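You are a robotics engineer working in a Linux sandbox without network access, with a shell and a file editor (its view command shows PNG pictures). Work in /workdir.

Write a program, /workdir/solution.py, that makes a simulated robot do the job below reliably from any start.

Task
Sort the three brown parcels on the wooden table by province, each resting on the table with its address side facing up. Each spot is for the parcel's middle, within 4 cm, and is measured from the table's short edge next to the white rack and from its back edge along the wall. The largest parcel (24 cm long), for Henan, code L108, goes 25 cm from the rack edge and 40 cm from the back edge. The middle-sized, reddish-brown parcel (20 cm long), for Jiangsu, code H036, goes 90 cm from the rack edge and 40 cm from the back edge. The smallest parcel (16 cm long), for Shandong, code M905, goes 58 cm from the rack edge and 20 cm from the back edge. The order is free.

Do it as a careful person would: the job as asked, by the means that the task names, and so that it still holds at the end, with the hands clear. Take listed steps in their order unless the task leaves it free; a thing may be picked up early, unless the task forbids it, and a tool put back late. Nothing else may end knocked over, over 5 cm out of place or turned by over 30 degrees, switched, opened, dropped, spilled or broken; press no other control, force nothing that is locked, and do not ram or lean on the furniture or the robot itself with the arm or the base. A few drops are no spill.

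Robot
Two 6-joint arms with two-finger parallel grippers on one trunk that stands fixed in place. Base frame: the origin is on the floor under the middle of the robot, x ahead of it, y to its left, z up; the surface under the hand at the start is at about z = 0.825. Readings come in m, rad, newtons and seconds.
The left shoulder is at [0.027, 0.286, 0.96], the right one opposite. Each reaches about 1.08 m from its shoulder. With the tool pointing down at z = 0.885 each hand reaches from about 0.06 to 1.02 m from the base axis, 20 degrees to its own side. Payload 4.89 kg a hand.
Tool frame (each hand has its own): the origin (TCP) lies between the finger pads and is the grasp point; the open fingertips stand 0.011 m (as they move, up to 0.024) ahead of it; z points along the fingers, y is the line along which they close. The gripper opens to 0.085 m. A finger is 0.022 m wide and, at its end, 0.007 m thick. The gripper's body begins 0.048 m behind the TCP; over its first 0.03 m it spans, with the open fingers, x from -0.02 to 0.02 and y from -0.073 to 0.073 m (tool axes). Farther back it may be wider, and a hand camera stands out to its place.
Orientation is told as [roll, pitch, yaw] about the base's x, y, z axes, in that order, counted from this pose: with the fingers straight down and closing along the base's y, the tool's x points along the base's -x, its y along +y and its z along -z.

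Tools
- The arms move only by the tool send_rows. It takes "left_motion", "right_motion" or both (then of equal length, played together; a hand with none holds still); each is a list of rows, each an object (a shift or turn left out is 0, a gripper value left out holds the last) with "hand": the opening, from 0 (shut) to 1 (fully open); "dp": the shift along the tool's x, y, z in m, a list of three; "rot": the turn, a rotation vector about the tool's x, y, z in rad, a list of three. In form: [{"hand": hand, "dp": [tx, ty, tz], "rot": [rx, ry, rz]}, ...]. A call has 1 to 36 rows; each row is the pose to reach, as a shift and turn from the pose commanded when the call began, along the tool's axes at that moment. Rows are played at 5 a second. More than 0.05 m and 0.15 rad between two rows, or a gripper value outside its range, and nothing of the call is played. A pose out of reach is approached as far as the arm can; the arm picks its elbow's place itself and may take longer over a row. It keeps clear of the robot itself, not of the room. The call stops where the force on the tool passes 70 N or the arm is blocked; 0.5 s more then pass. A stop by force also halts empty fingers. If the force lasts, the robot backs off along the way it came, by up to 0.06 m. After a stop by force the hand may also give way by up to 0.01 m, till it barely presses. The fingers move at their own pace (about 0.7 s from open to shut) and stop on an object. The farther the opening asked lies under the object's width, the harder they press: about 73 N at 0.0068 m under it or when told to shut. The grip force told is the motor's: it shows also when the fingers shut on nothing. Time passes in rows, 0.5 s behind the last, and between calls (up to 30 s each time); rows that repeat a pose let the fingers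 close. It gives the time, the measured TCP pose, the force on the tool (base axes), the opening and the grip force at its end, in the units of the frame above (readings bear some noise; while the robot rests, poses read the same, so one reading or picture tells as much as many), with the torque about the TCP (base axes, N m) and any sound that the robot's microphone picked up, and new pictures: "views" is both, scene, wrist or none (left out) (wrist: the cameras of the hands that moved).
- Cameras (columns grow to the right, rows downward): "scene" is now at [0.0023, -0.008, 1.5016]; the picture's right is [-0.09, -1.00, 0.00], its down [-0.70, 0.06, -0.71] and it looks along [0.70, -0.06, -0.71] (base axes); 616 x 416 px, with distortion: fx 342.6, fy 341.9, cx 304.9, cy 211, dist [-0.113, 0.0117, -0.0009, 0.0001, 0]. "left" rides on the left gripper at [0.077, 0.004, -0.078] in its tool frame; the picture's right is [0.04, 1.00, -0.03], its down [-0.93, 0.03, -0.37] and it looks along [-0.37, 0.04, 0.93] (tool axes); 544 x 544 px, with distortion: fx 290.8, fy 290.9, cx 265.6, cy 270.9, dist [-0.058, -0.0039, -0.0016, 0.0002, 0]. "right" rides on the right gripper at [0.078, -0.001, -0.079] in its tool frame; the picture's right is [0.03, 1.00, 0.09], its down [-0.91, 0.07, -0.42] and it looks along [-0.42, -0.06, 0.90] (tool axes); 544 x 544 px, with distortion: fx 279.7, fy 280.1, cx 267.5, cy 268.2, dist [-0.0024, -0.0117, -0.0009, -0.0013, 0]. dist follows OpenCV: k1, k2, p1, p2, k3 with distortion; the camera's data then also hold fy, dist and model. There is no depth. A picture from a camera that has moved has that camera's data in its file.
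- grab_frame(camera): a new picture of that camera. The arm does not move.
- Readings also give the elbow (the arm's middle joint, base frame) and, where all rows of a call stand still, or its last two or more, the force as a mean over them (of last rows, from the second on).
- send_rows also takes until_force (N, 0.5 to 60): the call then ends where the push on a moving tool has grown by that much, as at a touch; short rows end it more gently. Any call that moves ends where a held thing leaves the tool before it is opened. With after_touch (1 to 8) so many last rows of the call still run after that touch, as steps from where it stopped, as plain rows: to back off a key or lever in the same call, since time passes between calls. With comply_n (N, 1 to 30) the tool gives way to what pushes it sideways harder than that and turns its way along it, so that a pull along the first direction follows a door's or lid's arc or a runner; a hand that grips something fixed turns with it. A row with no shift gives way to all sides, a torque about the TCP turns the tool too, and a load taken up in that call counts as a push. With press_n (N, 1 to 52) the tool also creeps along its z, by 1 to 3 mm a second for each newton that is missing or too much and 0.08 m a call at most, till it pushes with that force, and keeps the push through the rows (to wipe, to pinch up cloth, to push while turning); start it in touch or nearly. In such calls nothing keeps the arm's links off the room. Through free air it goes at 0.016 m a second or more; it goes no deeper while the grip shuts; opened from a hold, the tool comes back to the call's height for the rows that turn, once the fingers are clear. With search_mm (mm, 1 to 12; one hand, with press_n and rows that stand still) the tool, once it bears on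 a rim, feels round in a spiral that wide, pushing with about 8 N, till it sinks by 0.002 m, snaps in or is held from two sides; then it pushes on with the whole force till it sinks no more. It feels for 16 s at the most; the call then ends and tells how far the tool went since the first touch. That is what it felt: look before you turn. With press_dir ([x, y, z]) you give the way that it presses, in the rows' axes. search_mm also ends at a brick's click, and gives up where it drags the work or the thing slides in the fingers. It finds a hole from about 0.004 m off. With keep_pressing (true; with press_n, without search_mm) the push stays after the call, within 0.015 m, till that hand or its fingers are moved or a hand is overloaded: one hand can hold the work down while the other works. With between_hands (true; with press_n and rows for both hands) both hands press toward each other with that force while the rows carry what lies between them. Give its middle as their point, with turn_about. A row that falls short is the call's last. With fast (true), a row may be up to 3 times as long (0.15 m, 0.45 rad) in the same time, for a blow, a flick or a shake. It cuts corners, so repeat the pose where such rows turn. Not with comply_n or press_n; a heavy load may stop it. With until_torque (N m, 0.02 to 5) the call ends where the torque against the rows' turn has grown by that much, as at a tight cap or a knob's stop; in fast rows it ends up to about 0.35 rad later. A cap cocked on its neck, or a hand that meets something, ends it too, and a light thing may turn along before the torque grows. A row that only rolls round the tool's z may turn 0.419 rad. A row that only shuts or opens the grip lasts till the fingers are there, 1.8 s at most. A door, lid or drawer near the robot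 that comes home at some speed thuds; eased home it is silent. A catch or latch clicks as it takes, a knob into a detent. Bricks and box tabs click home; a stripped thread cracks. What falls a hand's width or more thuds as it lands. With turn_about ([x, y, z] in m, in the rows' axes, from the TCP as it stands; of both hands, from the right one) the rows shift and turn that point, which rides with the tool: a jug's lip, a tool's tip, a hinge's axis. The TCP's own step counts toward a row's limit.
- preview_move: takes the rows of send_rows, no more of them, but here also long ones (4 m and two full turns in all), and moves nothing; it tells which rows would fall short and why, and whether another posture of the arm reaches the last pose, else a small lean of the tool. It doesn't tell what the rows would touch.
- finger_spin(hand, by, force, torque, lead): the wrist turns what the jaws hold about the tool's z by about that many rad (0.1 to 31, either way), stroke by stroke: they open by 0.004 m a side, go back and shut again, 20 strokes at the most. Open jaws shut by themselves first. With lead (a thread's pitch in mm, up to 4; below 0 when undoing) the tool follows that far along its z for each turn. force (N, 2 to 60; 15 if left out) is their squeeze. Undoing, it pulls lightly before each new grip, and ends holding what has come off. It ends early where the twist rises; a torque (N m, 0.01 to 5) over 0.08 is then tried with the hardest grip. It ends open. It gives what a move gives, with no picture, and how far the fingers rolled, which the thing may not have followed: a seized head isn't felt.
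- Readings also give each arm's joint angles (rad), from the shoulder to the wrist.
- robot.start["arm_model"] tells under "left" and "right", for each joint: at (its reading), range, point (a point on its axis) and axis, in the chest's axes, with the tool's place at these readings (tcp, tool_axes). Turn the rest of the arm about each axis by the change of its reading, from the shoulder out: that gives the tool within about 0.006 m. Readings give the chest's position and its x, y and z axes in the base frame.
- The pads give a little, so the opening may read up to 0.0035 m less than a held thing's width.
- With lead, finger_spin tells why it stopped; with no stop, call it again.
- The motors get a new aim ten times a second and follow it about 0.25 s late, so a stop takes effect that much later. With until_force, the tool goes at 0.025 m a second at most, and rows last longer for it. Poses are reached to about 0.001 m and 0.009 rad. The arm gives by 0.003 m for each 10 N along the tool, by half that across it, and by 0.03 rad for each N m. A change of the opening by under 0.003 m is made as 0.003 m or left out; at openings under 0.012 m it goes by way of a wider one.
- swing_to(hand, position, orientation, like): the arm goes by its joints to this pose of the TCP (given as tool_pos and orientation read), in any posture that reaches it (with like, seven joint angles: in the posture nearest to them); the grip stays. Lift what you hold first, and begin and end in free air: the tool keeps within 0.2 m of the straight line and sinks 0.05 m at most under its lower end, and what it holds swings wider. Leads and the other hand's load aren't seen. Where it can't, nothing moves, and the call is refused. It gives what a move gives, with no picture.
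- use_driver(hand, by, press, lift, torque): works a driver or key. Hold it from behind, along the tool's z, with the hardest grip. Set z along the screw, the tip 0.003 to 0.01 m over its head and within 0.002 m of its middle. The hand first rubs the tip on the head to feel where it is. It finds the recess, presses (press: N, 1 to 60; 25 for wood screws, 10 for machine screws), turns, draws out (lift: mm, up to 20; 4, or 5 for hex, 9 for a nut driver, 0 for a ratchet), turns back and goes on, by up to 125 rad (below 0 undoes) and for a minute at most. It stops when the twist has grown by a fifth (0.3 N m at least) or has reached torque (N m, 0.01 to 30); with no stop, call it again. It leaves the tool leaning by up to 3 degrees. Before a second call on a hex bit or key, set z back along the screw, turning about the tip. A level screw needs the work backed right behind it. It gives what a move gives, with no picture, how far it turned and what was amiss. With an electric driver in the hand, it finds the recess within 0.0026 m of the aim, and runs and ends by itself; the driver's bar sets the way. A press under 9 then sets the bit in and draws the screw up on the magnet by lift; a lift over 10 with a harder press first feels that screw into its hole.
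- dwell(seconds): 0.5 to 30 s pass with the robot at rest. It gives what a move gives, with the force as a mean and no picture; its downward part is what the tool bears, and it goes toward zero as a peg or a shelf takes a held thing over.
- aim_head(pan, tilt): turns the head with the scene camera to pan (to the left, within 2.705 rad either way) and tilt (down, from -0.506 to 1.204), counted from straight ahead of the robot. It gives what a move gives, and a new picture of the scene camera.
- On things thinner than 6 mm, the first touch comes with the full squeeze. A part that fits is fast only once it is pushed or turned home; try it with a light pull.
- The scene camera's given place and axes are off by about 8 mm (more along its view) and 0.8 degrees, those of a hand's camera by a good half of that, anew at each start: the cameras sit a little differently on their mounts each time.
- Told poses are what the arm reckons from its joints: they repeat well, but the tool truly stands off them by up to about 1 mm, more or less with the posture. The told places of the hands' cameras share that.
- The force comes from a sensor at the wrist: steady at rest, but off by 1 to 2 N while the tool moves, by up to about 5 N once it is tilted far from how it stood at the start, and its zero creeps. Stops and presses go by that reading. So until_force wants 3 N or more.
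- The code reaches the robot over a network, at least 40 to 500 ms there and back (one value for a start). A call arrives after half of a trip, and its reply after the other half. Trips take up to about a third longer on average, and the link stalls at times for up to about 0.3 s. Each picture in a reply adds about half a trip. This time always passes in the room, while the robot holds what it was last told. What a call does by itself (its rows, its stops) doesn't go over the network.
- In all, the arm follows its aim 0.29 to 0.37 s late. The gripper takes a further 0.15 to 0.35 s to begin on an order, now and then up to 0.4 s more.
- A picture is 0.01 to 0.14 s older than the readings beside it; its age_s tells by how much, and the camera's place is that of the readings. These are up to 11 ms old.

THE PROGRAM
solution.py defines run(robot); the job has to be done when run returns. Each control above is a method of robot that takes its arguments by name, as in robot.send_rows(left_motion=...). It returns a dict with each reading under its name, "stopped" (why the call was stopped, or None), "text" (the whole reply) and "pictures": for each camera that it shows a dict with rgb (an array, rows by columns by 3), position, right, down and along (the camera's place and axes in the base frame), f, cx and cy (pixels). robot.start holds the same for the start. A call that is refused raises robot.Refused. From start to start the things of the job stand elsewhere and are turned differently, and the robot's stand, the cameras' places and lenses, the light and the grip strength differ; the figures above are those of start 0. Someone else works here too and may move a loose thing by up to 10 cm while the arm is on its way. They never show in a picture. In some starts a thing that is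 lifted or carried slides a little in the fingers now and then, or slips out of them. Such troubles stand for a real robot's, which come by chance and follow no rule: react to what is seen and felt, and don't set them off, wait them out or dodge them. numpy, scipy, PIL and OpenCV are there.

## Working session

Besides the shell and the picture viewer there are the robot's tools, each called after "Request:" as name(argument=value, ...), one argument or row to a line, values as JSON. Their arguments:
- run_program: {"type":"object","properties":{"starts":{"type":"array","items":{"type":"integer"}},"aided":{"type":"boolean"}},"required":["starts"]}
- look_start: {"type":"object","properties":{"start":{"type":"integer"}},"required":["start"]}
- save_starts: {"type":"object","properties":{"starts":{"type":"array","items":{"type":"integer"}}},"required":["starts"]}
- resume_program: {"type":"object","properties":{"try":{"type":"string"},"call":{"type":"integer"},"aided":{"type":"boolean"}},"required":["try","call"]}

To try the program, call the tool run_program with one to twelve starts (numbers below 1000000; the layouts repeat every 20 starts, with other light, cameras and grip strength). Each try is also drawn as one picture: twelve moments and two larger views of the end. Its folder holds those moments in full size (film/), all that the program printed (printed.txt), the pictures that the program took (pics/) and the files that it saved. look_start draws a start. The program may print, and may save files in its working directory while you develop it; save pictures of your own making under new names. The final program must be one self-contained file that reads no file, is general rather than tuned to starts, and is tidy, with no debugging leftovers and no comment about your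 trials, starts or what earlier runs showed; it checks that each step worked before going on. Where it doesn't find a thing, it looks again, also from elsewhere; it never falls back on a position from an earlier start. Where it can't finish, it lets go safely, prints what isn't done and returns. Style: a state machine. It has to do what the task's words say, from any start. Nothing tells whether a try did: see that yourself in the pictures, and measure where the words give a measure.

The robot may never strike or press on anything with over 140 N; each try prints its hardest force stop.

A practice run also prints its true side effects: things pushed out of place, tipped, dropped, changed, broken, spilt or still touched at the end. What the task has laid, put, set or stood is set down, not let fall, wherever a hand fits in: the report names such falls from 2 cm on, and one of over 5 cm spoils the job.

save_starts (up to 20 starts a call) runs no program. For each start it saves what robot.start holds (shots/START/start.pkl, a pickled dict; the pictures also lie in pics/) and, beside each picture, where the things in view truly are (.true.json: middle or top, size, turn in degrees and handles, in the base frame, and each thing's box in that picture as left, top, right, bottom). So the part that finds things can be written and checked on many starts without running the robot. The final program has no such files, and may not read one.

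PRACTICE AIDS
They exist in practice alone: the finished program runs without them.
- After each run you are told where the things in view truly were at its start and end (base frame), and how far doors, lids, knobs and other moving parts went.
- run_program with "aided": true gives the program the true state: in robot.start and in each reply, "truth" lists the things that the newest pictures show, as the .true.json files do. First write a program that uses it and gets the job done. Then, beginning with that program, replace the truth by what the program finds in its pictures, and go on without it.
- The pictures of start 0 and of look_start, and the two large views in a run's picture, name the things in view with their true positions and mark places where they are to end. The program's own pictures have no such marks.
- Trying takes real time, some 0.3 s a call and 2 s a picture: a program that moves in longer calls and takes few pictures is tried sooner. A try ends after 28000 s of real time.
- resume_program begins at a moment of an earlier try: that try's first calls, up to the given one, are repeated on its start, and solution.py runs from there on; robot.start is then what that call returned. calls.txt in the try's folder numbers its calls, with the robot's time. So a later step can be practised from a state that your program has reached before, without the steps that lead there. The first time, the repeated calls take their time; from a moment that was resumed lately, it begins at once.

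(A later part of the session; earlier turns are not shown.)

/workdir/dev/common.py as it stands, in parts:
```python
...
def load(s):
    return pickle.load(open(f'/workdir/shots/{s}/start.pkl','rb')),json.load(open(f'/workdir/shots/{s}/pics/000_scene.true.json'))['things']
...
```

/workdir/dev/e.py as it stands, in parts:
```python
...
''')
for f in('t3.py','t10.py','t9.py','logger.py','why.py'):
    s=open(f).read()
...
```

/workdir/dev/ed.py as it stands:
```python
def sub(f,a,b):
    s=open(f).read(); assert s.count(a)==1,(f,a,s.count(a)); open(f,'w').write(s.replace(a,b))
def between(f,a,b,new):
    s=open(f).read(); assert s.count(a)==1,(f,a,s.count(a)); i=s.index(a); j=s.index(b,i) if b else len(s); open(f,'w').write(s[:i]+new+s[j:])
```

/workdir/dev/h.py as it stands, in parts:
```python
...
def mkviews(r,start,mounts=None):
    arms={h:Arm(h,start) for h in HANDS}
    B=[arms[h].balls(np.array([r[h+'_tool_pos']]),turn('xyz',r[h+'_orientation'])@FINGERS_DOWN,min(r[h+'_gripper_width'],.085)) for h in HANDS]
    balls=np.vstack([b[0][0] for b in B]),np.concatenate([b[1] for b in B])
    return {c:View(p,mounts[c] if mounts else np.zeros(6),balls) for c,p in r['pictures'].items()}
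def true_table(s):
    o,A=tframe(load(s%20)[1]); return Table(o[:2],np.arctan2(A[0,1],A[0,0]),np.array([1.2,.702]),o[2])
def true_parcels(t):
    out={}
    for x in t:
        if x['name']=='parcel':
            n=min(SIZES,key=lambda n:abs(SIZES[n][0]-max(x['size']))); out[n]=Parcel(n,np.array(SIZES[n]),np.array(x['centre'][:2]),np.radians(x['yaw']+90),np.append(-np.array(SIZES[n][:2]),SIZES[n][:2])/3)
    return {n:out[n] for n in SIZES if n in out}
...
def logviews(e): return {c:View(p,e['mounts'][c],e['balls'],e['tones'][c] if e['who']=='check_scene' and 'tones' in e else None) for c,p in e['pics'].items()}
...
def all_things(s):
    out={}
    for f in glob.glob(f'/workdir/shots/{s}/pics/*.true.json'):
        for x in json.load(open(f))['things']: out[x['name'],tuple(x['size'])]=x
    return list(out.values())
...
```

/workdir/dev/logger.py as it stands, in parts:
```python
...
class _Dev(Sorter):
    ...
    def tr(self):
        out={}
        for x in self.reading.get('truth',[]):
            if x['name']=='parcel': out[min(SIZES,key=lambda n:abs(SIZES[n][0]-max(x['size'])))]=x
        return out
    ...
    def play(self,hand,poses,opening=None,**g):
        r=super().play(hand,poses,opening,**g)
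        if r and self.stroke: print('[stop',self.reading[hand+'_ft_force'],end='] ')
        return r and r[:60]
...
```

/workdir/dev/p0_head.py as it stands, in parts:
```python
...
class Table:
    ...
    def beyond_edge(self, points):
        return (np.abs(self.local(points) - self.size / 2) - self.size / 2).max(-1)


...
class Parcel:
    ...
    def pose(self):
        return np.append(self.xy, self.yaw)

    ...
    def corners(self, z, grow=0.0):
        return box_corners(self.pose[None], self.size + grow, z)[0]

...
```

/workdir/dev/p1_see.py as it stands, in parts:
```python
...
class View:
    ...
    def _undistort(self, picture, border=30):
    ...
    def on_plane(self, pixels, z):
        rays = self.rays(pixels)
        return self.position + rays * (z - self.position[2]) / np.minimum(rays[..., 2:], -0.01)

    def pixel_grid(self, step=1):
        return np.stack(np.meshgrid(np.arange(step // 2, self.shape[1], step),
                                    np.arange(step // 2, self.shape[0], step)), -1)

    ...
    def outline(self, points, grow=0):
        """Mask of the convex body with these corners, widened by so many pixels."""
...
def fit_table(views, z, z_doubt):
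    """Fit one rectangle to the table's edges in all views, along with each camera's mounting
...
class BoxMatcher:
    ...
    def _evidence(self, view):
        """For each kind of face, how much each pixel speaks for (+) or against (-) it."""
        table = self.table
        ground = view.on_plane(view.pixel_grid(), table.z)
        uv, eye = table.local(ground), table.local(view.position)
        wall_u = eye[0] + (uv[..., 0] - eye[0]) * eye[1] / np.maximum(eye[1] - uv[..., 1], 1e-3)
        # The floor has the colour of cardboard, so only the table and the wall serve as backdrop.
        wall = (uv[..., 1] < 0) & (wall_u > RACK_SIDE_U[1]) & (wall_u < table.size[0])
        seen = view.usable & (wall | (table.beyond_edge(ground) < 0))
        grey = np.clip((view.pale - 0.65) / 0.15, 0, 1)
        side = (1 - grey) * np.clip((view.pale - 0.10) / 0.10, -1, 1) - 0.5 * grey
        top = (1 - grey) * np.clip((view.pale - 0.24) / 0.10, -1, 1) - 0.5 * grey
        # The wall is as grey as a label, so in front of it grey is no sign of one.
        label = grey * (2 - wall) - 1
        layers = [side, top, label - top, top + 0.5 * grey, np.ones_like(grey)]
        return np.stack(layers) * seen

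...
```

Request:
run_program(
  starts=[900003,900006,900005,900011,163,900013],
  aided=true,
)

```text
start 900003: the program ran to its end; ended at 513 s after 197 calls; force stops 0; side effects: none; picture: runs/030_start900003/film.png
truly, at the start (base frame, m): parcel middle [0.829, -0.388, 0.818], turned 127.0 degrees; wooden table top [0.675, 0.05, 0.762], turned -88.0 degrees; parcel middle [0.828, 0.465, 0.822], turned -86.0 degrees; parcel middle [0.731, -0.028, 0.799], turned -35.0 degrees
truly, at the end (base frame, m): parcel middle [0.64, -0.305, 0.818], turned 120.0 degrees; wooden table top [0.675, 0.05, 0.762], turned -88.0 degrees; parcel middle [0.619, 0.343, 0.822], turned -61.0 degrees; parcel middle [0.828, 0.041, 0.799], turned -26.0 degrees
truly, parts that move: wide carton left flap turns from 0 (shut) to 170 (open) degrees: 97 at the start, 97 to 97 on the way, 97 at the end
MEASURE: no clear sight of Jiangsu H036
  t56 est H(1,-6,0) J(31,20,2) S(-4,0,2) -> J l 27cm/46 tilt22 s0.59 cpu3 APPROACH: Jiangsu H036 is not where it was expected
  t92 est H(-2,1,-1) J(19,5,1) S(-5,-2,-1) -> J l 8cm/17 tilt6 s0.49 cpu3 APPROACH: Jiangsu H036 is not where it was expected
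  t117 est H(0,-2,0) J(27,29,-4) S(-5,-2,1) -> J l 7cm/-7 tilt6 s0.49 cpu5 end J(27,-2,0) F2
SURVEY: no clear sight of Jiangsu H036
  t175 est H(0,-6,0) J(9,14,3) S(-4,0,1) -> J l 10cm/0 tilt6 s0.49 cpu3 end J(9,0,0) F4
  t219 est H(1,-6,0) J(22,10,0) S(-4,0,2) -> J l 25cm/31 tilt22 s0.59 cpu2 end J(-2,5,0) F5
  t272 est H(1,-6,0) J(-4,5,1) S(-4,0,2) -> S r 10cm/0 tilt6 s0.15 cpu0 end S(-2,1,0) F1
  t312 est H(1,-5,0) J(-4,5,2) S(-6,0,2) -> H r 17cm/0 tilt25 s0.70 cpu0 [stop [0.3, 0.9, 1.0]] PUSH: Henan L108 does not slide on (stopped in row 14 (right hand): the force on the tool change)
  t348 est H(-4,3,0) J(-6,0,0) S(-6,-2,0) -> H r 5cm/9 tilt23 s0.39 cpu3 end H(-6,5,1) F2
  t385 est H(-1,3,-1) J(-7,0,0) S(-6,-2,0) -> H r 13cm/0 tilt2 s0.49 cpu1 end H(0,0,0) F1
  t439 est H(-6,3,-1) J(-5,0,0) S(-6,-2,0) -> H r 14cm/-12 tilt2 s0.33 cpu0 end H(-2,2,0) F1
  t476 est H(-6,4,0) J(-5,0,0) S(-6,-2,0) -> S l 5cm/6 tilt6 s0.22 cpu0 end S(-2,-5,0) F0
  t512 est H(-5,4,0) J(-7,0,0) S(-5,-2,1) 
Henan L108: address up, 0.2 cm from its spot
Jiangsu H036: address up, 0.6 cm from its spot
Shandong M905: address up, 0.5 cm from its spot

start 900006: the program ran to its end; ended at 414 s after 186 calls; force stops 0; side effects: none; picture: runs/030_start900006/film.png
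truly, at the start (base frame, m): parcel middle [0.85, -0.343, 0.817], turned 45.0 degrees; wooden table top [0.646, 0.007, 0.76], turned -90.0 degrees; parcel middle [0.859, 0.316, 0.821], turned -29.0 degrees; parcel middle [0.616, 0.071, 0.798], turned 103.0 degrees; roll of bin bags middle [0.562, 0.55, 0.855], turned -72.0 degrees; kitchen roll middle [0.739, 0.505, 0.875], turned 88.0 degrees; pen pot middle [0.423, 0.523, 0.809], turned -63.0 degrees
truly, at the end (base frame, m): parcel middle [0.589, -0.352, 0.817], turned 41.0 degrees; wooden table top [0.646, 0.007, 0.76], turned -90.0 degrees; parcel middle [0.608, 0.307, 0.821], turned -14.0 degrees; parcel middle [0.801, -0.021, 0.798], turned 56.0 degrees
  t34 est H(3,-5,0) J(5,-2,0) S(3,-3,0) -> S l 4cm/-5 tilt6 s0.22 cpu2 end S(3,0,0) F8
  t68 est H(4,-4,-1) J(4,-2,0) S(3,-3,0) -> S l 17cm/-42 tilt6 s0.15 cpu2 end S(1,2,0) F7
  t115 est H(4,-4,-1) J(5,-1,0) S(2,-3,0) -> H r 13cm/10 tilt23 s0.60 cpu1 end H(8,-4,0) F6
  t155 est H(5,-5,0) J(4,-1,0) S(2,-3,0) -> H r 19cm/9 tilt25 s0.47 cpu0 [stop [0.5, 0.3, 2.1]] PUSH: Henan L108 does not slide on (stopped in row 13 (right hand): the force on the tool change)
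  t191 est H(5,-5,0) J(5,-2,0) S(2,-4,0) -> H r 4cm/0 tilt6 s0.38 cpu1 end H(6,-4,0) F10
  t224 est H(4,-5,-1) J(4,-2,0) S(2,-3,0) -> H r 16cm/-22 tilt31 s0.47 cpu0 [stop [0.6, -0.2, 2.4]] PUSH: Henan L108 does not slide on (stopped in row 15 (right hand): the force on the tool change)
  t259 est H(4,-4,-1) J(5,-2,0) S(2,-3,0) -> H r 5cm/9 tilt25 s0.70 cpu1 [stop [0.7, -0.1, 1.8]] PUSH: Henan L108 does not slide on (stopped in row 9 (right hand): the force on the tool changed)
  t290 est H(5,-5,0) J(4,-1,0) S(2,-3,0) -> H r 14cm/-19 tilt25 s0.47 cpu1 end H(12,3,-6) F11
  t331 est H(3,-4,0) J(5,-1,0) S(3,-3,0) -> J l 13cm/-12 tilt2 s0.42 cpu0 end J(3,-2,0) F7
  t372 est H(3,-4,0) J(4,-2,0) S(3,-3,0) -> J l 20cm/27 tilt6 s0.49 cpu0 end J(0,-4,0 TILT1) F6
  t414 est H(3,-4,0) J(4,0,-1) S(3,-3,0) 
Henan L108: address up, 1.2 cm from its spot
Jiangsu H036: address up, 0.9 cm from its spot
Shandong M905: address up, 0.5 cm from its spot

start 900005: the program ran to its end; ended at 464 s after 178 calls; force stops 0; side effects: none; picture: runs/030_start900005/film.png
truly, at the start (base frame, m): parcel middle [0.901, -0.23, 0.805], turned 167.0 degrees; parcel middle [0.867, 0.39, 0.809], turned -33.0 degrees; parcel middle [0.59, 0.04, 0.786], turned 117.0 degrees; kitchen roll middle [0.45, 0.514, 0.864], turned 68.0 degrees; roll of bin bags middle [0.708, 0.582, 0.844], turned -113.0 degrees; pen pot middle [0.805, 0.188, 0.798], turned -166.0 degrees
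truly, at the end (base frame, m): parcel middle [0.636, -0.311, 0.805], turned 167.0 degrees; wooden table top [0.672, 0.04, 0.749], turned -88.0 degrees; parcel middle [0.62, 0.349, 0.809], turned -80.0 degrees; parcel middle [0.828, 0.02, 0.786], turned 76.0 degrees
  t54 est H(1,-6,-2) J(4,-3,0) S(0,-3,1) -> H r 14cm/0 tilt23 s0.40 cpu5 end H(4,0,-1) F2
  t101 est H(1,-5,-1) J(4,-2,0) S(0,-3,0) -> H r 23cm/0 tilt22 s0.70 cpu3 [stop [-0.9, 0.1, -1.5]] PUSH: Henan L108 does not slide on (stopped in row 29 (right hand): the force on the tool change)
  t144 est H(0,-2,-1) J(4,-1,0) S(0,-3,0) -> H r 12cm/5 tilt6 s0.38 cpu6 end H(0,-2,0) F2
  t190 est H(-1,-1,0) J(4,-2,0) S(1,-2,0) -> J l 2cm/-2 tilt25 s0.59 cpu3 end J(-2,-3,1) F2
  t232 est H(-1,-1,0) J(5,-1,0) S(1,-2,0) -> S l 4cm/0 tilt6 s0.22 cpu0 end S(0,1,0) F1
  t271 est H(-1,-1,0) J(6,-1,0) S(0,-3,0) -> S l 21cm/-41 tilt6 s0.15 cpu0 end S(1,11,0) F0
  t325 est H(0,-1,-1) J(6,-1,0) S(1,-4,0) -> S r 1cm/0 tilt6 s0.22 cpu0 end S(2,0,0) F1
  t363 est H(0,-1,-1) J(6,-1,0) S(1,-4,0) PLAN: no free way for Jiangsu H036
  t376 est H(0,-1,-1) J(4,-4,0) S(2,-4,-1) -> J l nudge 5cm/-11 tilt14 s0.50 cpu0 end J(-1,-1,-1) F2
  t411 est H(0,-1,-1) J(4,-3,0) S(2,-3,0) -> J l 26cm/-32 tilt11 s0.46 cpu0 end J(1,-12,0) F1
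  t463 est H(0,-1,-1) J(0,-3,0) S(1,-4,0) 
Henan L108: address up, 0.2 cm from its spot
Jiangsu H036: address up, 1.0 cm from its spot
Shandong M905: address up, 0.4 cm from its spot

start 900011: the program ran to its end; ended at 296 s after 122 calls; force stops 0; side effects: none; picture: runs/030_start900011/film.png
truly, at the start (base frame, m): parcel middle [0.846, -0.248, 0.812], turned -26.0 degrees; wooden table top [0.607, 0.035, 0.756], turned -85.0 degrees; parcel middle [0.822, 0.356, 0.816], turned 20.0 degrees; parcel middle [0.79, 0.103, 0.793], turned 105.0 degrees; pen pot middle [0.405, -0.515, 0.805], turned 141.0 degrees; roll of bin bags middle [0.648, 0.558, 0.851], turned 69.0 degrees
truly, at the end (base frame, m): parcel middle [0.585, -0.307, 0.812], turned -62.0 degrees; wooden table top [0.607, 0.035, 0.756], turned -85.0 degrees; parcel middle [0.537, 0.333, 0.816], turned 12.0 degrees; parcel middle [0.764, 0.025, 0.793], turned 97.0 degrees
  t47 est H(4,0,0) J(8,0,1) S(1,0,0) -> H r 11cm/-9 tilt25 s0.70 cpu4 end H(-2,-4,1) F3
  t89 est H(3,0,-1) J(6,0,1) S(1,-1,0) -> H r 21cm/-23 tilt2 s0.33 cpu2 end H(7,-12,0) F2
  t132 est H(1,-2,-1) J(8,0,1) S(2,-1,0) -> J l 10cm/19 tilt25 s0.59 cpu1 end J(6,-1,5) F2
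  t175 est H(2,-3,-1) J(8,-1,2) S(2,0,0) -> J l 26cm/-26 tilt11 s0.68 cpu0 end J(1,-3,0) F2
  t225 est H(2,-3,-1) J(5,0,-2) S(3,-1,0) -> S l 7cm/-8 tilt6 s0.22 cpu0 end S(5,1,0) F1
  t262 est H(2,-3,-1) J(6,0,-2) S(3,0,1) -> S l 4cm/0 tilt22 s0.47 cpu0 end S(0,0,0) F2
  t295 est H(2,-3,-1) J(5,0,-1) S(2,0,0) 
Henan L108: address up, 1.0 cm from its spot
Jiangsu H036: address up, 0.6 cm from its spot
Shandong M905: address up, 0.3 cm from its spot

start 163: the program ran to its end; ended at 332 s after 137 calls; force stops 0; side effects: none; picture: runs/030_start163/film.png
truly, at the start (base frame, m): parcel middle [0.829, -0.388, 0.818], turned 127.0 degrees; wooden table top [0.675, 0.05, 0.762], turned -88.0 degrees; parcel middle [0.828, 0.465, 0.822], turned -86.0 degrees; parcel middle [0.731, -0.028, 0.799], turned -35.0 degrees; roll of bin bags middle [0.938, 0.266, 0.857], turned 102.0 degrees
truly, at the end (base frame, m): parcel middle [0.644, -0.299, 0.818], turned 108.0 degrees; wooden table top [0.675, 0.05, 0.762], turned -88.0 degrees; parcel middle [0.618, 0.341, 0.822], turned -46.0 degrees; parcel middle [0.835, 0.034, 0.799], turned -38.0 degrees
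truly, parts that move: wide carton left flap turns from 0 (shut) to 170 (open) degrees: 97 at the start, 97 to 97 on the way, 97 at the end
  t42 est H(8,-2,-1) J(11,0,1) S(4,0,0) -> J l 24cm/46 tilt22 s0.59 cpu2 end J(32,-18,11) F2
  t90 est H(7,-2,0) J(6,0,0) S(4,0,0) -> J l 3cm/3 tilt6 s0.49 cpu2 end J(4,2,0) F2
  t126 est H(8,-2,0) J(6,0,-1) S(4,-1,0) -> S r 10cm/0 tilt6 s0.15 cpu1 end S(2,-2,0) F0
  t164 est H(6,-2,0) J(6,0,0) S(3,0,0) -> H r 17cm/0 tilt25 s0.70 cpu0 [stop [1.3, -0.5, -0.3]] PUSH: Henan L108 does not slide on (stopped in row 27 (right hand): the force on the tool change)
  t202 est H(4,-2,0) J(5,0,0) S(4,0,1) -> H r 7cm/0 tilt2 s0.49 cpu0 end H(3,0,0) F2
  t260 est H(5,-1,0) J(5,0,0) S(4,0,1) -> H r 10cm/-17 tilt2 s0.33 cpu0 end H(2,-4,-1) F1
  t295 est H(3,-2,0) J(5,0,0) S(4,0,1) -> S l 4cm/-5 tilt6 s0.22 cpu0 end S(2,2,0) F1
  t331 est H(3,-2,0) J(6,1,0) S(5,0,0) 
Henan L108: address up, 0.2 cm from its spot
Jiangsu H036: address up, 0.7 cm from its spot
Shandong M905: address up, 0.5 cm from its spot

start 900013: the program ran to its end; ended at 560 s after 225 calls; force stops 0; side effects: none; picture: runs/030_start900013/film.png
truly, at the start (base frame, m): parcel middle [0.85, -0.384, 0.819], turned 100.0 degrees; wooden table top [0.682, 0.0, 0.762], turned -94.0 degrees; parcel middle [0.963, 0.205, 0.823], turned -5.0 degrees; parcel middle [0.741, -0.053, 0.8], turned -48.0 degrees
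truly, at the end (base frame, m): parcel middle [0.611, -0.343, 0.819], turned 106.0 degrees; wooden table top [0.682, 0.0, 0.762], turned -94.0 degrees; parcel middle [0.654, 0.292, 0.823], turned -6.0 degrees; parcel middle [0.834, -0.03, 0.8], turned -53.0 degrees
truly, parts that move: wide carton left flap turns from 0 (shut) to 170 (open) degrees: 97 at the start, 97 to 97 on the way, 97 at the end
  t44 est H(0,-2,-2) J(4,3,0) S(0,2,0) -> H r 11cm/9 tilt11 s0.70 cpu7 APPROACH: Henan L108 is not where it was expected
  t72 est H(2,-1,-2) J(9,0,0) S(0,1,0) -> H r 22cm/8 tilt31 s0.47 cpu4 [stop [0.4, 0.2, -0.5]] PUSH: Henan L108 does not slide on (stopped in row 16 (right hand): the force on the tool change)
  t124 est H(-1,1,-1) J(6,4,0) S(1,3,0) -> H r 2cm/0 tilt2 s0.33 cpu9 end H(0,1,0) F5
  t162 est H(-2,1,-2) J(5,5,0) S(1,3,0) -> J l 1cm/1 tilt23 s0.49 cpu4 end J(4,0,0) F6
  t222 est H(-2,2,-1) J(4,3,0) S(1,3,0) -> J l 14cm/28 tilt25 s0.59 cpu2 end J(-12,-11,8) F5
  t280 est H(-1,1,-2) J(4,3,2) S(1,3,0) -> S l 8cm/0 tilt2 s0.26 cpu0 end S(0,0,0) F3
  t316 est H(-2,2,-2) J(5,2,1) S(1,3,0) -> S l 4cm/-6 tilt6 s0.22 cpu0 end S(2,2,0) F3
  t351 est H(-2,2,-1) J(4,3,1) S(0,2,0) PLAN: no free way for Jiangsu H036
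  t362 est H(-1,0,-2) J(5,2,2) S(0,1,0) -> J l nudge 5cm/11 tilt31 s0.62 cpu1 end J(2,-2,4) F13
  t424 est H(-1,0,-2) J(6,0,0) S(0,1,0) -> J l 25cm/-32 tilt22 s0.86 cpu0 [stop [-1.3, 0.7, 0.8]] PUSH: Jiangsu H036 does not slide on (stopped in row 12 (left hand): the force on the tool changed)
  t456 est H(0,0,-2) J(7,2,0) S(0,0,0) -> J l nudge 5cm/-11 tilt20 s0.62 cpu1 end J(0,2,-2) F8
  t492 est H(-1,0,-2) J(6,1,-1) S(0,0,0) -> J l 18cm/-17 tilt11 s0.68 cpu0 [stop [-0.1, -0.8, -0.4]] PUSH: Jiangsu H036 does not slide on (stopped in row 8 (left hand): the force on the tool changed )
  t531 est H(-2,1,-2) J(7,6,0) S(1,2,0) -> J l nudge 2cm/-5 tilt6 s0.35 cpu0 end J(1,9,-1) F5
  t559 est H(-2,1,-2) J(6,5,0) S(1,2,0) 
Henan L108: address up, 0.5 cm from its spot
Jiangsu H036: address up, 0.7 cm from its spot
Shandong M905: address up, 0.4 cm from its spot
```

```bash
cd /workdir/dev && cat t2.py t4.py && python3 - <<'E'
import pickle
L=pickle.load(open('/workdir/runs/030_start900003/log.pkl','rb'))
print([(i,e['who'],round(e['time'])) for i,e in enumerate(L)][:14])
E
```

```text
from h import *
ims=[]
for a in sys.argv[1:]:
    f,i=a.split(':'); e=pickle.load(open(f'../runs/{f}/log.pkl','rb'))[int(i)]
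    V=logviews(e); tb=Table(**e['table'])
    if e['who']=='check_scene': P=logparcels(e)
    else: P,a=find_parcels(list(V.values()),tb); print(a)
    ims+=[draw(V[c],P,tb)[:476,:604] for c in V]+[e['pics'][c]['rgb'][:476,:604] for c in V]
save('v.png',cv2.resize(tile(ims,3),None,fx=.8,fy=.8,interpolation=cv2.INTER_AREA))
from h import *
# survey accuracy on logged looks: per run, per parcel: max place error, yaw error range, least agreement
for f in sys.argv[1:]:
  L=[e for e in pickle.load(open(f+'/log.pkl','rb')) if e['who']=='survey' and e['truth']][:9:2]; R={n:[] for n in SIZES}; t0=time.time()
  for e in L:
    V=logviews(e); tb=Table(**e['table'])
    P,a=find_parcels(list(V.values()),tb); TP=true_parcels(e['truth'])
    for n in TP: R[n].append((1000*np.linalg.norm(P[n].xy-TP[n].xy),(np.degrees(P[n].yaw-TP[n].yaw)+90)%180-90,a[n]))
  print(f.split('/')[-1].ljust(12),*['%s d%2d yaw %4.1f..%4.1f a%.2f |'%(n[0],r[:,0].max(),r[:,1].min(),r[:,1].max(),r[:,2].min()) for n,r in ((n,np.array(r)) for n,r in R.items())],round((time.time()-t0)/len(L),1),flush=True)
[(0, 'park', 0), (1, 'measure', 15), (2, 'measure', 28), (3, 'survey', 56), (4, 'check_scene', 78), (5, 'survey', 92), (6, 'check_scene', 108), (7, 'survey', 117), (8, 'check_scene', 137), (9, 'check_scene', 142), (10, 'survey', 164), (11, 'survey', 175), (12, 'check_scene', 193), (13, 'check_scene', 198)]
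```

```bash
cd /workdir/dev && OMP_NUM_THREADS=1 python3 t2.py 030_start900003:3
```

```text
{'Henan L108': np.float64(0.8442066785512025), 'Jiangsu H036': np.float64(0.38626499694925354), 'Shandong M905': np.float64(0.7834745137209613)}
```

View /workdir/dev/v.png

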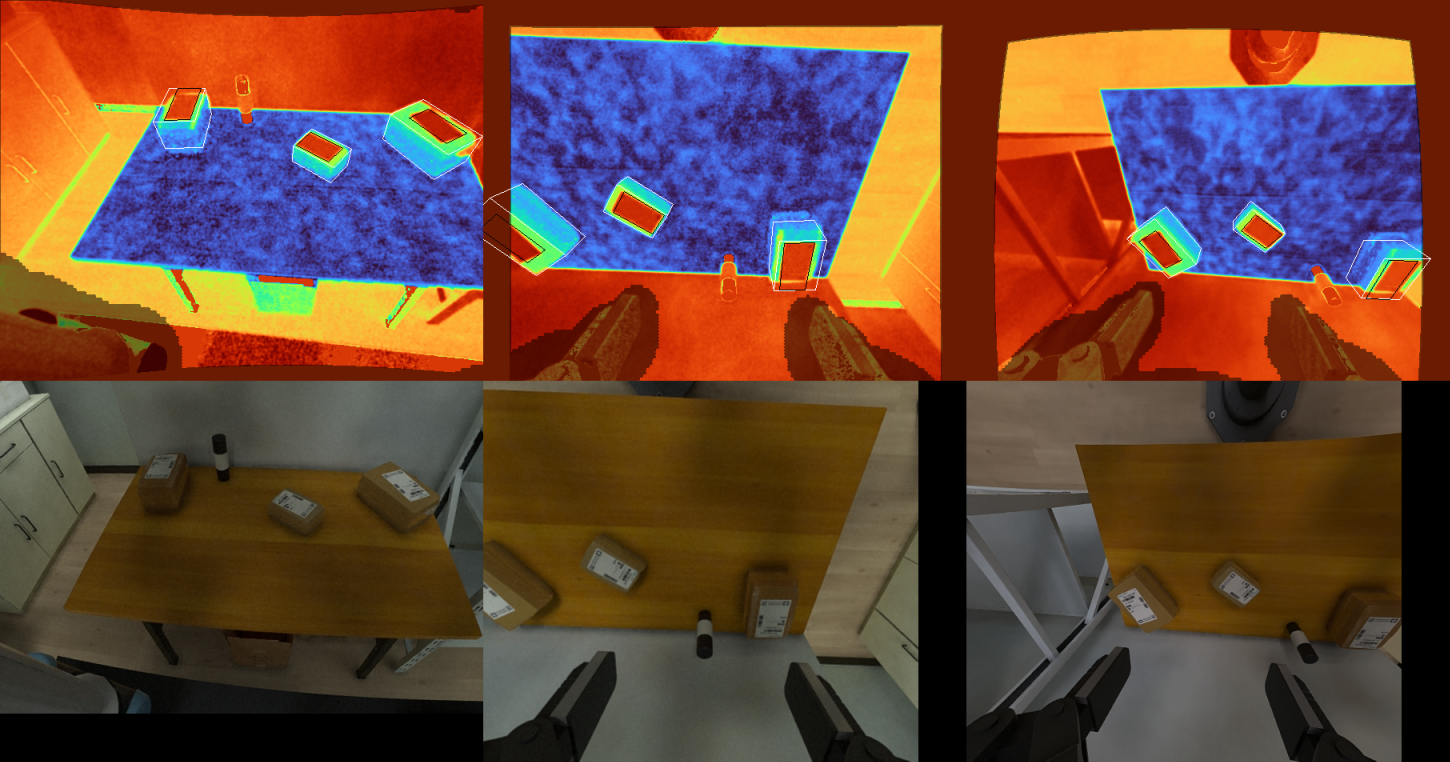

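```bash
cd /workdir/dev && cat > t13.py <<'E'
from h import *
for f in sys.argv[1:]:
  L=[e for e in pickle.load(open(f+'/log.pkl','rb')) if e['who']=='survey' and e['truth']]
  if not L: continue
  out=f.split('/')[-1].ljust(16)
  for c in('scene','left'):
    acc={k:[] for k in 'side ring wood'.split()}
    for e in (L[0],L[-1]):
      v=logviews(e)[c]; tb=Table(**e['table']); TP=true_parcels(e['truth']); us=v.usable.copy()
      if 'Jiangsu H036' not in TP: continue
      rgb=v._undistort(e['pics'][c])+.5; red=np.log(rgb[...,0]/rgb[...,1]); br=np.log(rgb[...,:2].mean(-1))
      p=TP['Jiangsu H036']; big=p.corners(tb.z,.012); sm=p.corners(tb.z+.008,-.016)
      side=v.outline(sm)&~v.outline(big[4:])&us
      g=v.on_plane(v.pixel_grid(),tb.z); wood=(tb.beyond_edge(g)<-.02)&us&(v.pale<.25)
      for q in TP.values(): wood&=~v.outline(q.corners(tb.z,.02))
      ring=wood&v.outline(big,grow=8)
      r0=np.median(red[wood]); b0=np.median(br[wood]); rg=np.median(red[(v.pale>.85)&us])
      F=np.stack([v.pale,(red-r0)/(r0-rg),br-b0],-1)
      for k,m in zip(acc,(side,ring,wood)): acc[k].append(F[m])
    A={k:np.concatenate(a) for k,a in acc.items()}
    out+=' | %.2f '%(r0-rg)+' '.join(k[0]+':'+','.join('%d±%d'%(100*np.median(a[:,i]),100*a[:,i].std()) for i in range(3 if k!='wood' else 2)) for k,a in A.items() if len(a))
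  print(out,flush=True)
E
OMP_NUM_THREADS=1 python3 t13.py ../runs/019* ../runs/020* ../runs/022* ../runs/026* ../runs/030* 2>&1 | grep -v Warn
```

```text
019_start10      | 0.45 s:27±7,-3±7,2±17 r:-1±4,-3±10,-12±9 w:0±4,0±7 | 0.48 s:27±7,-1±6,7±13 r:-2±3,-1±10,-14±10 w:0±3,0±7
019_start14      | 0.53 s:19±7,-6±6,-27±15 r:-2±3,-2±8,-17±12 w:0±4,0±6 | 0.53 s:19±7,-9±4,-10±11 r:-3±3,-1±9,-15±15 w:0±4,0±7
019_start15      | 0.44 s:29±5,8±6,-4±16 r:-1±3,1±10,-16±13 w:0±3,0±8 | 0.42 s:30±8,8±7,5±16 r:-2±3,1±11,-17±19 w:0±4,0±8
019_start16      | 0.56 s:21±8,0±9,-25±12 r:0±1,4±10,-13±17 w:0±1,0±8 | 0.55 s:28±8,-2±8,-23±9 r:-1±2,5±10,-7±21 w:0±3,0±8
019_start19      | 0.51 s:18±8,-10±9,-62±20 r:-2±4,6±10,-23±26 w:0±4,0±8 | 0.57 s:26±4,-14±3,-50±3 r:-3±3,5±13,-20±30 w:0±4,0±9
019_start7       | 0.48 s:20±6,7±7,-22±12 r:-1±3,0±12,-10±16 w:0±3,0±8 | 0.38 s:14±5,11±6,-21±13 r:-1±4,-1±12,-10±20 w:0±4,0±10
019_start8       | 0.52 s:36±4,-19±3,-3±14 r:-1±3,1±9,-17±11 w:0±4,0±7 | 0.52 s:32±3,-16±3,3±7 r:-1±3,2±10,-10±11 w:0±4,0±8
019_start9       | 0.48 s:25±5,4±7,-20±14 r:-1±3,4±11,-22±16 w:0±3,0±8 | 0.48 s:31±4,0±3,-9±5 r:-2±3,3±8,-24±17 w:0±4,0±7
020_start13      | 0.55 s:16±9,-9±9,-32±14 r:-1±3,1±12,-18±18 w:0±3,0±7 | 0.53 s:22±7,-13±6,-26±8 r:-3±3,2±9,-23±18 w:0±4,0±7
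020_start33      | 0.45 s:14±9,-8±9,-30±13 r:-1±3,0±10,-19±15 w:0±3,0±7 | 0.42 s:19±6,-9±5,-20±9 r:-1±3,0±9,-11±13 w:0±4,0±8
020_start53      | 0.44 s:31±6,0±7,-14±11 r:-1±4,1±10,-13±10 w:0±4,0±7 | 0.44 s:33±5,-4±5,-10±9 r:-2±4,1±10,-14±10 w:0±4,0±7
020_start73      | 0.51 s:30±8,-14±8,-12±10 r:-1±3,4±11,-19±12 w:0±3,0±8 | 0.46 s:33±7,-16±7,-13±9 r:-4±3,3±11,-22±13 w:0±5,0±8
022_start0       | 0.60 s:20±8,-1±9,-18±13 r:-1±3,-1±10,-16±14 w:0±3,0±7 | 0.49 s:23±11,0±13,-9±8 r:-1±3,-2±10,-10±14 w:0±4,0±7
022_start111     | 0.48 s:34±7,-8±7,-7±23 r:-1±3,3±10,-16±13 w:0±4,0±7 | 0.46 s:37±5,-9±5,-6±10 r:-3±4,3±9,-19±13 w:0±5,0±7
022_start117     | 0.41 s:19±7,-4±8,-16±11 r:-2±4,0±11,-13±16 w:0±4,0±8 | 0.45 s:20±6,-11±4,-6±9 r:-2±4,2±9,-14±17 w:0±4,0±8
022_start125     | 0.52 s:21±8,6±9,-25±16 r:0±3,0±10,-18±12 w:0±3,0±7 | 0.47 s:18±7,11±8,-30±16 r:-3±3,2±9,-21±10 w:0±5,0±7
022_start144     | 0.37 s:23±6,16±6,-18±12 r:-1±4,1±9,-17±12 w:0±4,0±7 | 0.39 s:19±5,19±6,-17±10 r:-2±4,1±11,-22±11 w:0±4,0±8
022_start158     | 0.55 s:23±6,-11±6,-13±16 r:0±4,1±12,-13±10 w:0±3,0±8 | 0.52 s:12±6,-6±5,-26±10 r:-2±3,0±11,-11±13 w:0±4,0±7
026_start150     | 0.46 s:14±7,-11±7,-20±15 r:-1±3,1±10,-19±13 w:0±4,0±8 | 0.51 s:17±5,-14±4,-14±7 r:-3±2,1±10,-21±14 w:0±4,0±8
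026_start185     | 0.49 s:33±8,-13±8,-4±19 r:-1±3,4±12,-23±14 w:0±4,0±8 | 0.49 s:33±7,-13±7,0±19 r:-3±4,2±10,-20±14 w:0±5,0±8
026_start900001  | 0.43 s:25±5,7±7,-19±11 r:-1±4,0±10,-12±14 w:0±4,0±8 | 0.41 s:26±6,7±5,-11±4 r:-3±3,0±10,-13±14 w:0±4,0±8
026_start900002  | 0.45 s:18±6,-12±7,-21±18 r:-2±4,4±9,-18±16 w:0±4,0±7 | 0.47 s:20±6,-10±5,-19±16 r:-2±3,5±8,-18±16 w:0±4,0±7
026_start900006  | 0.47 s:20±7,-2±9,-28±14 r:0±2,3±8,-21±10 w:0±1,0±8 | 0.46 s:27±5,-6±6,-19±13 r:-1±3,1±8,-14±11 w:0±3,0±7
030_start163     | 0.52 s:23±7,-11±8,-23±15 r:0±3,-2±9,-11±10 w:0±3,0±7 | 0.47 s:23±5,-7±6,-26±15 r:-2±4,0±9,-18±11 w:0±5,0±7
030_start900003  | 0.45 s:12±7,5±8,-42±12 r:0±4,1±12,-23±17 w:0±3,0±8 | 0.43 s:12±7,1±7,-34±7 r:-2±4,2±8,-30±17 w:0±4,0±8
030_start900005  | 0.50 s:27±7,-21±9,-21±17 r:-2±4,0±11,-23±11 w:0±4,0±7 | 0.60 s:24±6,-16±6,-31±18 r:-3±3,1±7,-18±12 w:0±5,0±7
030_start900006  | 0.47 s:20±6,0±9,-33±14 r:0±1,1±13,-18±13 w:0±1,0±9 | 0.46 s:27±4,-3±4,-23±12 r:-1±2,1±10,-11±13 w:0±3,0±8
030_start900011  | 0.49 s:24±6,-12±5,-15±11 r:0±4,0±8,-20±12 w:0±4,0±7 | 0.48 s:24±3,-12±3,-11±8 r:-3±4,2±8,-23±13 w:0±5,0±7
030_start900013  | 0.53 s:15±8,22±14,-49±17 r:-1±4,5±12,-24±13 w:0±4,0±8 | 0.45 s:23±4,15±5,-29±8 r:-4±2,2±10,-21±14 w:0±4,0±8
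```

```bash
cd /workdir/dev && export OMP_NUM_THREADS=1; sed -i 's/\[:9:2\]/[:7:3]/' t4.py; A="../runs/030* ../runs/026_start150 ../runs/026_start900002 ../runs/022_start158"; B="../runs/020* ../runs/019_start7 ../runs/019_start8 ../runs/019_start19 ../runs/022_start111 ../runs/022_start125"; (python3 t4.py $A > a.txt & python3 t4.py $B > b.txt; wait); cat a.txt b.txt; python3 - <<'E'
from ed import *
sub('p1_see.py','np.clip((view.pale - 0.10) / 0.10, -1, 1)','np.clip((view.pale - 0.055) / 0.06, -1, 1)')
sub('p1_see.py','np.clip((view.pale - 0.24) / 0.10, -1, 1)','np.clip((view.pale - 0.20) / 0.12, -1, 1)')
E
echo; (python3 t4.py $A > a.txt & python3 t4.py $B > b.txt; wait); cat a.txt b.txt
```

```text
030_start163 H d 8 yaw -1.2..-0.4 a0.75 | J d11 yaw -1.0.. 1.2 a0.68 | S d 4 yaw  0.6.. 1.5 a0.79 | 6.1
030_start900003 H d 7 yaw -0.8.. 0.4 a0.79 | J d37 yaw  1.7.. 3.9 a0.28 | S d 5 yaw  1.9.. 2.3 a0.75 | 6.8
030_start900005 H d 6 yaw -2.3..-0.9 a0.78 | J d 6 yaw -0.9.. 0.1 a0.72 | S d 5 yaw  0.3.. 1.1 a0.81 | 6.8
030_start900006 H d 7 yaw -1.4..-0.4 a0.88 | J d 5 yaw -0.3.. 0.4 a0.77 | S d 5 yaw -0.4.. 0.8 a0.84 | 6.2
030_start900011 H d 4 yaw -1.3..-0.6 a0.74 | J d 8 yaw -1.9.. 2.3 a0.62 | S d 2 yaw -0.1.. 0.7 a0.73 | 6.3
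030_start900013 H d 3 yaw -2.2..-2.0 a0.71 | J d 7 yaw  0.4.. 1.1 a0.54 | S d 3 yaw -0.3.. 0.6 a0.80 | 6.2
026_start150 H d11 yaw -0.6..-0.3 a0.73 | J d 4 yaw -2.2..-0.6 a0.56 | S d 6 yaw  1.1.. 1.3 a0.78 | 5.9
026_start900002 H d 2 yaw -1.1..-0.5 a0.78 | J d 6 yaw -0.7..-0.6 a0.58 | S d 1 yaw  0.2.. 1.0 a0.80 | 6.1
022_start158 H d 4 yaw -1.3.. 0.2 a0.77 | J d 4 yaw -1.6..-0.4 a0.75 | S d 5 yaw -0.3.. 0.9 a0.73 | 5.7
020_start13  H d 4 yaw -2.8..-1.2 a0.65 | J d 3 yaw -1.1..-0.1 a0.47 | S d 4 yaw  0.3.. 0.6 a0.80 | 6.3
020_start33  H d 2 yaw -2.8..-1.8 a0.70 | J d11 yaw  1.2.. 2.8 a0.36 | S d 5 yaw -0.2.. 0.6 a0.81 | 6.6
020_start53  H d 5 yaw -3.3..-2.0 a0.75 | J d 6 yaw -0.9.. 0.9 a0.64 | S d 3 yaw  1.1.. 1.5 a0.79 | 6.1
020_start73  H d 6 yaw -2.3..-1.4 a0.78 | J d 5 yaw -1.2.. 1.5 a0.59 | S d 5 yaw  0.7.. 2.2 a0.66 | 6.5
019_start7   H d 2 yaw -1.7..-1.7 a0.74 | J d 5 yaw  0.1.. 0.9 a0.59 | S d 5 yaw -0.3.. 0.2 a0.78 | 6.6
019_start8   H d 2 yaw -1.3..-0.9 a0.90 | J d 3 yaw  0.4.. 0.7 a0.83 | S d 4 yaw -0.1.. 0.6 a0.83 | 6.0
019_start19  H d 2 yaw -1.6..-0.5 a0.83 | J d 2 yaw -2.0.. 2.4 a0.66 | S d 4 yaw -0.3.. 1.2 a0.84 | 5.5
022_start111 H d 3 yaw -1.4..-1.1 a0.81 | J d 5 yaw -0.7.. 1.4 a0.72 | S d 6 yaw -0.8.. 0.0 a0.78 | 5.9
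022_start125 H d11 yaw -1.4..-1.1 a0.65 | J d 9 yaw -3.3.. 0.9 a0.63 | S d 7 yaw -0.4.. 0.6 a0.61 | 5.8

030_start163 H d 6 yaw -1.5..-0.3 a0.83 | J d 8 yaw -0.7.. 0.2 a0.74 | S d 3 yaw  1.0.. 1.6 a0.81 | 6.4
030_start900003 H d 5 yaw -1.3..-0.2 a0.84 | J d 9 yaw  0.8.. 2.1 a0.48 | S d 6 yaw  1.4.. 2.3 a0.79 | 6.1
030_start900005 H d 6 yaw -1.9..-0.9 a0.80 | J d 5 yaw -0.5.. 0.6 a0.76 | S d 5 yaw  0.0.. 0.8 a0.84 | 5.5
030_start900006 H d 6 yaw -1.4..-0.1 a0.90 | J d 4 yaw  0.1.. 0.6 a0.81 | S d 4 yaw -0.5.. 0.4 a0.87 | 5.5
030_start900011 H d 3 yaw -1.3..-0.6 a0.84 | J d 7 yaw -2.1.. 3.4 a0.69 | S d 3 yaw  0.7.. 1.3 a0.77 | 5.7
030_start900013 H d 3 yaw -2.2..-1.6 a0.81 | J d 5 yaw  0.4.. 2.1 a0.66 | S d 3 yaw -0.4.. 0.5 a0.83 | 6.0
026_start150 H d 8 yaw -0.6..-0.3 a0.82 | J d 1 yaw -1.1..-0.6 a0.74 | S d 6 yaw  0.8.. 1.0 a0.82 | 5.8
026_start900002 H d 1 yaw -0.7..-0.5 a0.87 | J d 4 yaw -0.7..-0.5 a0.76 | S d 1 yaw  0.5.. 1.1 a0.83 | 5.9
022_start158 H d 2 yaw -1.4..-0.1 a0.84 | J d 4 yaw -1.5.. 0.2 a0.83 | S d 5 yaw -0.1.. 1.1 a0.80 | 5.6
020_start13  H d 3 yaw -2.6..-1.5 a0.77 | J d 3 yaw -1.3.. 1.3 a0.61 | S d 4 yaw  0.6.. 0.8 a0.84 | 6.3
020_start33  H d 2 yaw -2.8..-1.5 a0.78 | J d 8 yaw  0.2.. 1.8 a0.54 | S d 5 yaw -0.2.. 1.1 a0.84 | 6.5
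020_start53  H d 4 yaw -1.8..-1.7 a0.78 | J d 6 yaw -0.4.. 0.9 a0.66 | S d 3 yaw  1.0.. 1.9 a0.82 | 5.7
020_start73  H d 9 yaw -1.9..-1.5 a0.81 | J d 7 yaw -1.2.. 0.4 a0.61 | S d 6 yaw  0.8.. 2.0 a0.67 | 5.7
019_start7   H d 2 yaw -1.7..-1.4 a0.83 | J d 4 yaw -0.2.. 0.6 a0.71 | S d 3 yaw -0.6..-0.4 a0.82 | 6.0
019_start8   H d 2 yaw -1.1..-0.8 a0.92 | J d 3 yaw  0.2.. 0.7 a0.86 | S d 4 yaw  0.0.. 0.7 a0.85 | 6.0
019_start19  H d 2 yaw -1.7..-0.5 a0.88 | J d 4 yaw -1.0.. 1.7 a0.77 | S d 4 yaw -0.5.. 0.9 a0.86 | 5.4
022_start111 H d 6 yaw -1.3..-1.2 a0.83 | J d 5 yaw -0.6.. 1.4 a0.74 | S d 7 yaw -0.6.. 0.2 a0.81 | 5.9
022_start125 H d 9 yaw -2.0..-1.3 a0.72 | J d 9 yaw -1.5.. 0.9 a0.71 | S d 6 yaw -0.9.. 0.8 a0.66 | 6.2
```

```bash
cd /workdir/dev && export OMP_NUM_THREADS=1; A="../runs/030* ../runs/026_start150 ../runs/026_start900002 ../runs/022_start158"; B="../runs/020* ../runs/019_start7 ../runs/019_start8 ../runs/019_start19 ../runs/022_start111 ../runs/022_start125"; python3 - <<'E'
from ed import *
sub('p1_see.py','np.clip((view.pale - 0.055) / 0.06, -1, 1)','np.clip((view.pale - 0.04) / 0.055, -1, 1)')
sub('p1_see.py','np.clip((view.pale - 0.20) / 0.12, -1, 1)','np.clip((view.pale - 0.17) / 0.14, -1, 1)')
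E
(python3 t4.py $A > a.txt & python3 t4.py $B > b.txt; wait); cat a.txt b.txt; cat t6.py
```

```text
030_start163 H d 5 yaw -1.4..-0.5 a0.85 | J d 7 yaw -0.7.. 0.2 a0.76 | S d 3 yaw  1.2.. 1.7 a0.82 | 5.8
030_start900003 H d 4 yaw -1.6..-0.7 a0.85 | J d 7 yaw  0.9.. 1.7 a0.55 | S d 6 yaw  1.7.. 2.2 a0.80 | 5.8
030_start900005 H d 6 yaw -1.8..-0.9 a0.80 | J d 4 yaw -0.1.. 0.8 a0.77 | S d 5 yaw -1.1.. 0.8 a0.85 | 5.7
030_start900006 H d 6 yaw -1.4..-0.0 a0.90 | J d 4 yaw  0.4.. 1.1 a0.82 | S d 4 yaw -0.4.. 0.3 a0.88 | 5.9
030_start900011 H d 3 yaw -1.4..-0.7 a0.86 | J d 7 yaw -1.8.. 3.5 a0.70 | S d 2 yaw  0.7.. 1.7 a0.79 | 6.2
030_start900013 H d 3 yaw -1.7..-1.6 a0.84 | J d 4 yaw  1.1.. 2.2 a0.68 | S d 3 yaw -0.4.. 0.3 a0.85 | 6.4
026_start150 H d 8 yaw -1.0..-0.4 a0.85 | J d 1 yaw -0.8..-0.4 a0.78 | S d 6 yaw  0.5.. 0.8 a0.84 | 6.2
026_start900002 H d 0 yaw -0.7..-0.7 a0.89 | J d 4 yaw -0.6..-0.5 a0.81 | S d 1 yaw  0.5.. 1.1 a0.83 | 6.3
022_start158 H d 3 yaw -1.3..-0.4 a0.86 | J d 4 yaw -1.5.. 0.2 a0.85 | S d 5 yaw -0.1.. 1.1 a0.82 | 6.3
020_start13  H d 5 yaw -2.1..-1.4 a0.79 | J d 4 yaw -1.2.. 1.3 a0.64 | S d 5 yaw  0.5.. 0.8 a0.86 | 5.8
020_start33  H d 2 yaw -1.9..-1.5 a0.81 | J d 7 yaw  0.5.. 1.8 a0.59 | S d 5 yaw -0.1.. 1.2 a0.85 | 5.7
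020_start53  H d 4 yaw -1.9..-1.4 a0.80 | J d 5 yaw -0.4.. 0.8 a0.66 | S d 3 yaw  1.1.. 2.0 a0.83 | 5.6
020_start73  H d11 yaw -1.9..-1.6 a0.82 | J d 7 yaw -1.2.. 0.4 a0.62 | S d 4 yaw  1.5.. 2.4 a0.68 | 5.8
019_start7   H d 2 yaw -1.6..-1.4 a0.86 | J d 4 yaw -0.4.. 0.7 a0.76 | S d 2 yaw -1.0..-0.5 a0.83 | 6.3
019_start8   H d 2 yaw -1.1..-1.1 a0.93 | J d 3 yaw -0.2.. 0.7 a0.87 | S d 4 yaw  0.0.. 0.5 a0.86 | 6.5
019_start19  H d 2 yaw -1.8..-0.5 a0.89 | J d 3 yaw -2.0.. 1.3 a0.80 | S d 4 yaw -0.5.. 0.9 a0.87 | 5.9
022_start111 H d 7 yaw -1.4..-1.2 a0.84 | J d 5 yaw -0.4.. 0.3 a0.74 | S d 7 yaw -0.6.. 0.2 a0.83 | 6.3
022_start125 H d 8 yaw -2.0..-1.3 a0.75 | J d 9 yaw -1.5.. 1.3 a0.73 | S d 4 yaw -0.9..-0.3 a0.68 | 6.6
from h import *
# check_scene statistics
rng=np.random.default_rng(0); det={d:[] for d in(.02,.03,.05,.08)}; N=0
for f in sys.argv[1:]:
  for i,e in enumerate(pickle.load(open(f+'/log.pkl','rb'))):
    if e['who']!='check_scene': last={c:v.tones for c,v in logviews(e).items()}; continue
    e['tones']=last
    V=logviews(e); tb=Table(**e['table']); P=logparcels(e); TP=true_parcels(e['truth'] or []); N+=1
    for n,p in P.items():
        O=[o for o in P.values() if o is not p]
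        al=[c for c in V if has_moved(p,O,[V[c]],tb.z)]
        if al: print(f[-8:],i,n[0],e['stroke']['name'][0],e['stroke']['hand'],'true err',n in TP and (np.round(1000*(p.xy-TP[n].xy)),round((np.degrees(p.yaw-TP[n].yaw)+90)%180-90)),al,flush=True)
        if n==e['stroke']['name']:
            for d in det:
                a=rng.uniform(0,7); det[d].append(has_moved(replace(p,xy=p.xy+d*plane_axes(a)[0]),O,list(V.values()),tb.z))
print(N,{d:round(np.mean(x),2) for d,x in det.items()})
```

```bash
cd /workdir/dev && export OMP_NUM_THREADS=1; cat > t14.py <<'E'
from h import *
R=[]
for s in [*range(20),*range(100,200),*range(900000,900020)]:
  d,t=load(s); V=mkviews(d,d); f=fit_table(V,true_table(s).z,.001)
  if f is None: continue
  tb=f[0]; TP=true_parcels(all_things(s))
  if len(TP)<3: continue
  v=V['scene']; p=TP['Jiangsu H036']; big=p.corners(tb.z,.016); sm=p.corners(tb.z+.01,-.02)
  side=v.outline(sm)&~v.outline(big[4:])&v.usable
  top=v.outline(p.corners(tb.z+.03,-.03)[4:])&v.usable&(v.pale<.6)
  g=v.on_plane(v.pixel_grid(),tb.z); wood=ndimage.binary_erosion((tb.beyond_edge(g)<-.02)&v.usable&(v.pale<.3),iterations=10)
  for q in TP.values(): wood&=~v.outline(q.corners(tb.z,.02),grow=10)
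  b=cv2.blur(v.pale,(11,11))[wood]
  if side.sum()>150 and top.sum()>50: R.append((s,np.median(v.pale[side]),np.percentile(v.pale[top],10),np.median(v.pale[top]),np.percentile(b,99),v.pale[wood].std()))
R=np.array(R); print(len(R))
for k,n in enumerate('side top10 top50 wood99 woodsd'.split(),1): 
    o=R[:,k].argsort(); print(n,np.percentile(R[:,k],[0,5,50,95,100]).round(2),R[o[:4],0],R[o[-4:],0])
E
python3 t14.py; python3 - <<'E'
from ed import *
sub('logger.py',"print('[stop',self.reading[hand+'_ft_force'],end='] ')","print('[stop',[x['tilt'] for n,x in self.tr().items() if n==self.stroke.name],'dz%d'%(1000*(self.pose(hand)[0][2]-self.stroke.contact.offset[2])),end='] ')")
E
```

```text
114
side [0.04 0.11 0.24 0.34 0.38] [179. 112. 169. 122.] [1.42000e+02 9.00009e+05 8.00000e+00 1.77000e+02]
top10 [0.15 0.22 0.31 0.4  0.48] [122. 189. 165. 169.] [177. 116. 135. 175.]
top50 [0.25 0.29 0.38 0.5  0.51] [1.1200e+02 1.3000e+01 9.0001e+05 1.2200e+02] [1.15000e+02 1.35000e+02 9.00015e+05 1.75000e+02]
wood99 [0.03 0.05 0.06 0.08 0.09] [ 18. 123. 116. 163.] [ 19. 108. 151. 188.]
woodsd [0.01 0.02 0.04 0.04 0.05] [1.80000e+01 1.23000e+02 1.49000e+02 9.00012e+05] [194. 108.  19. 122.]
```

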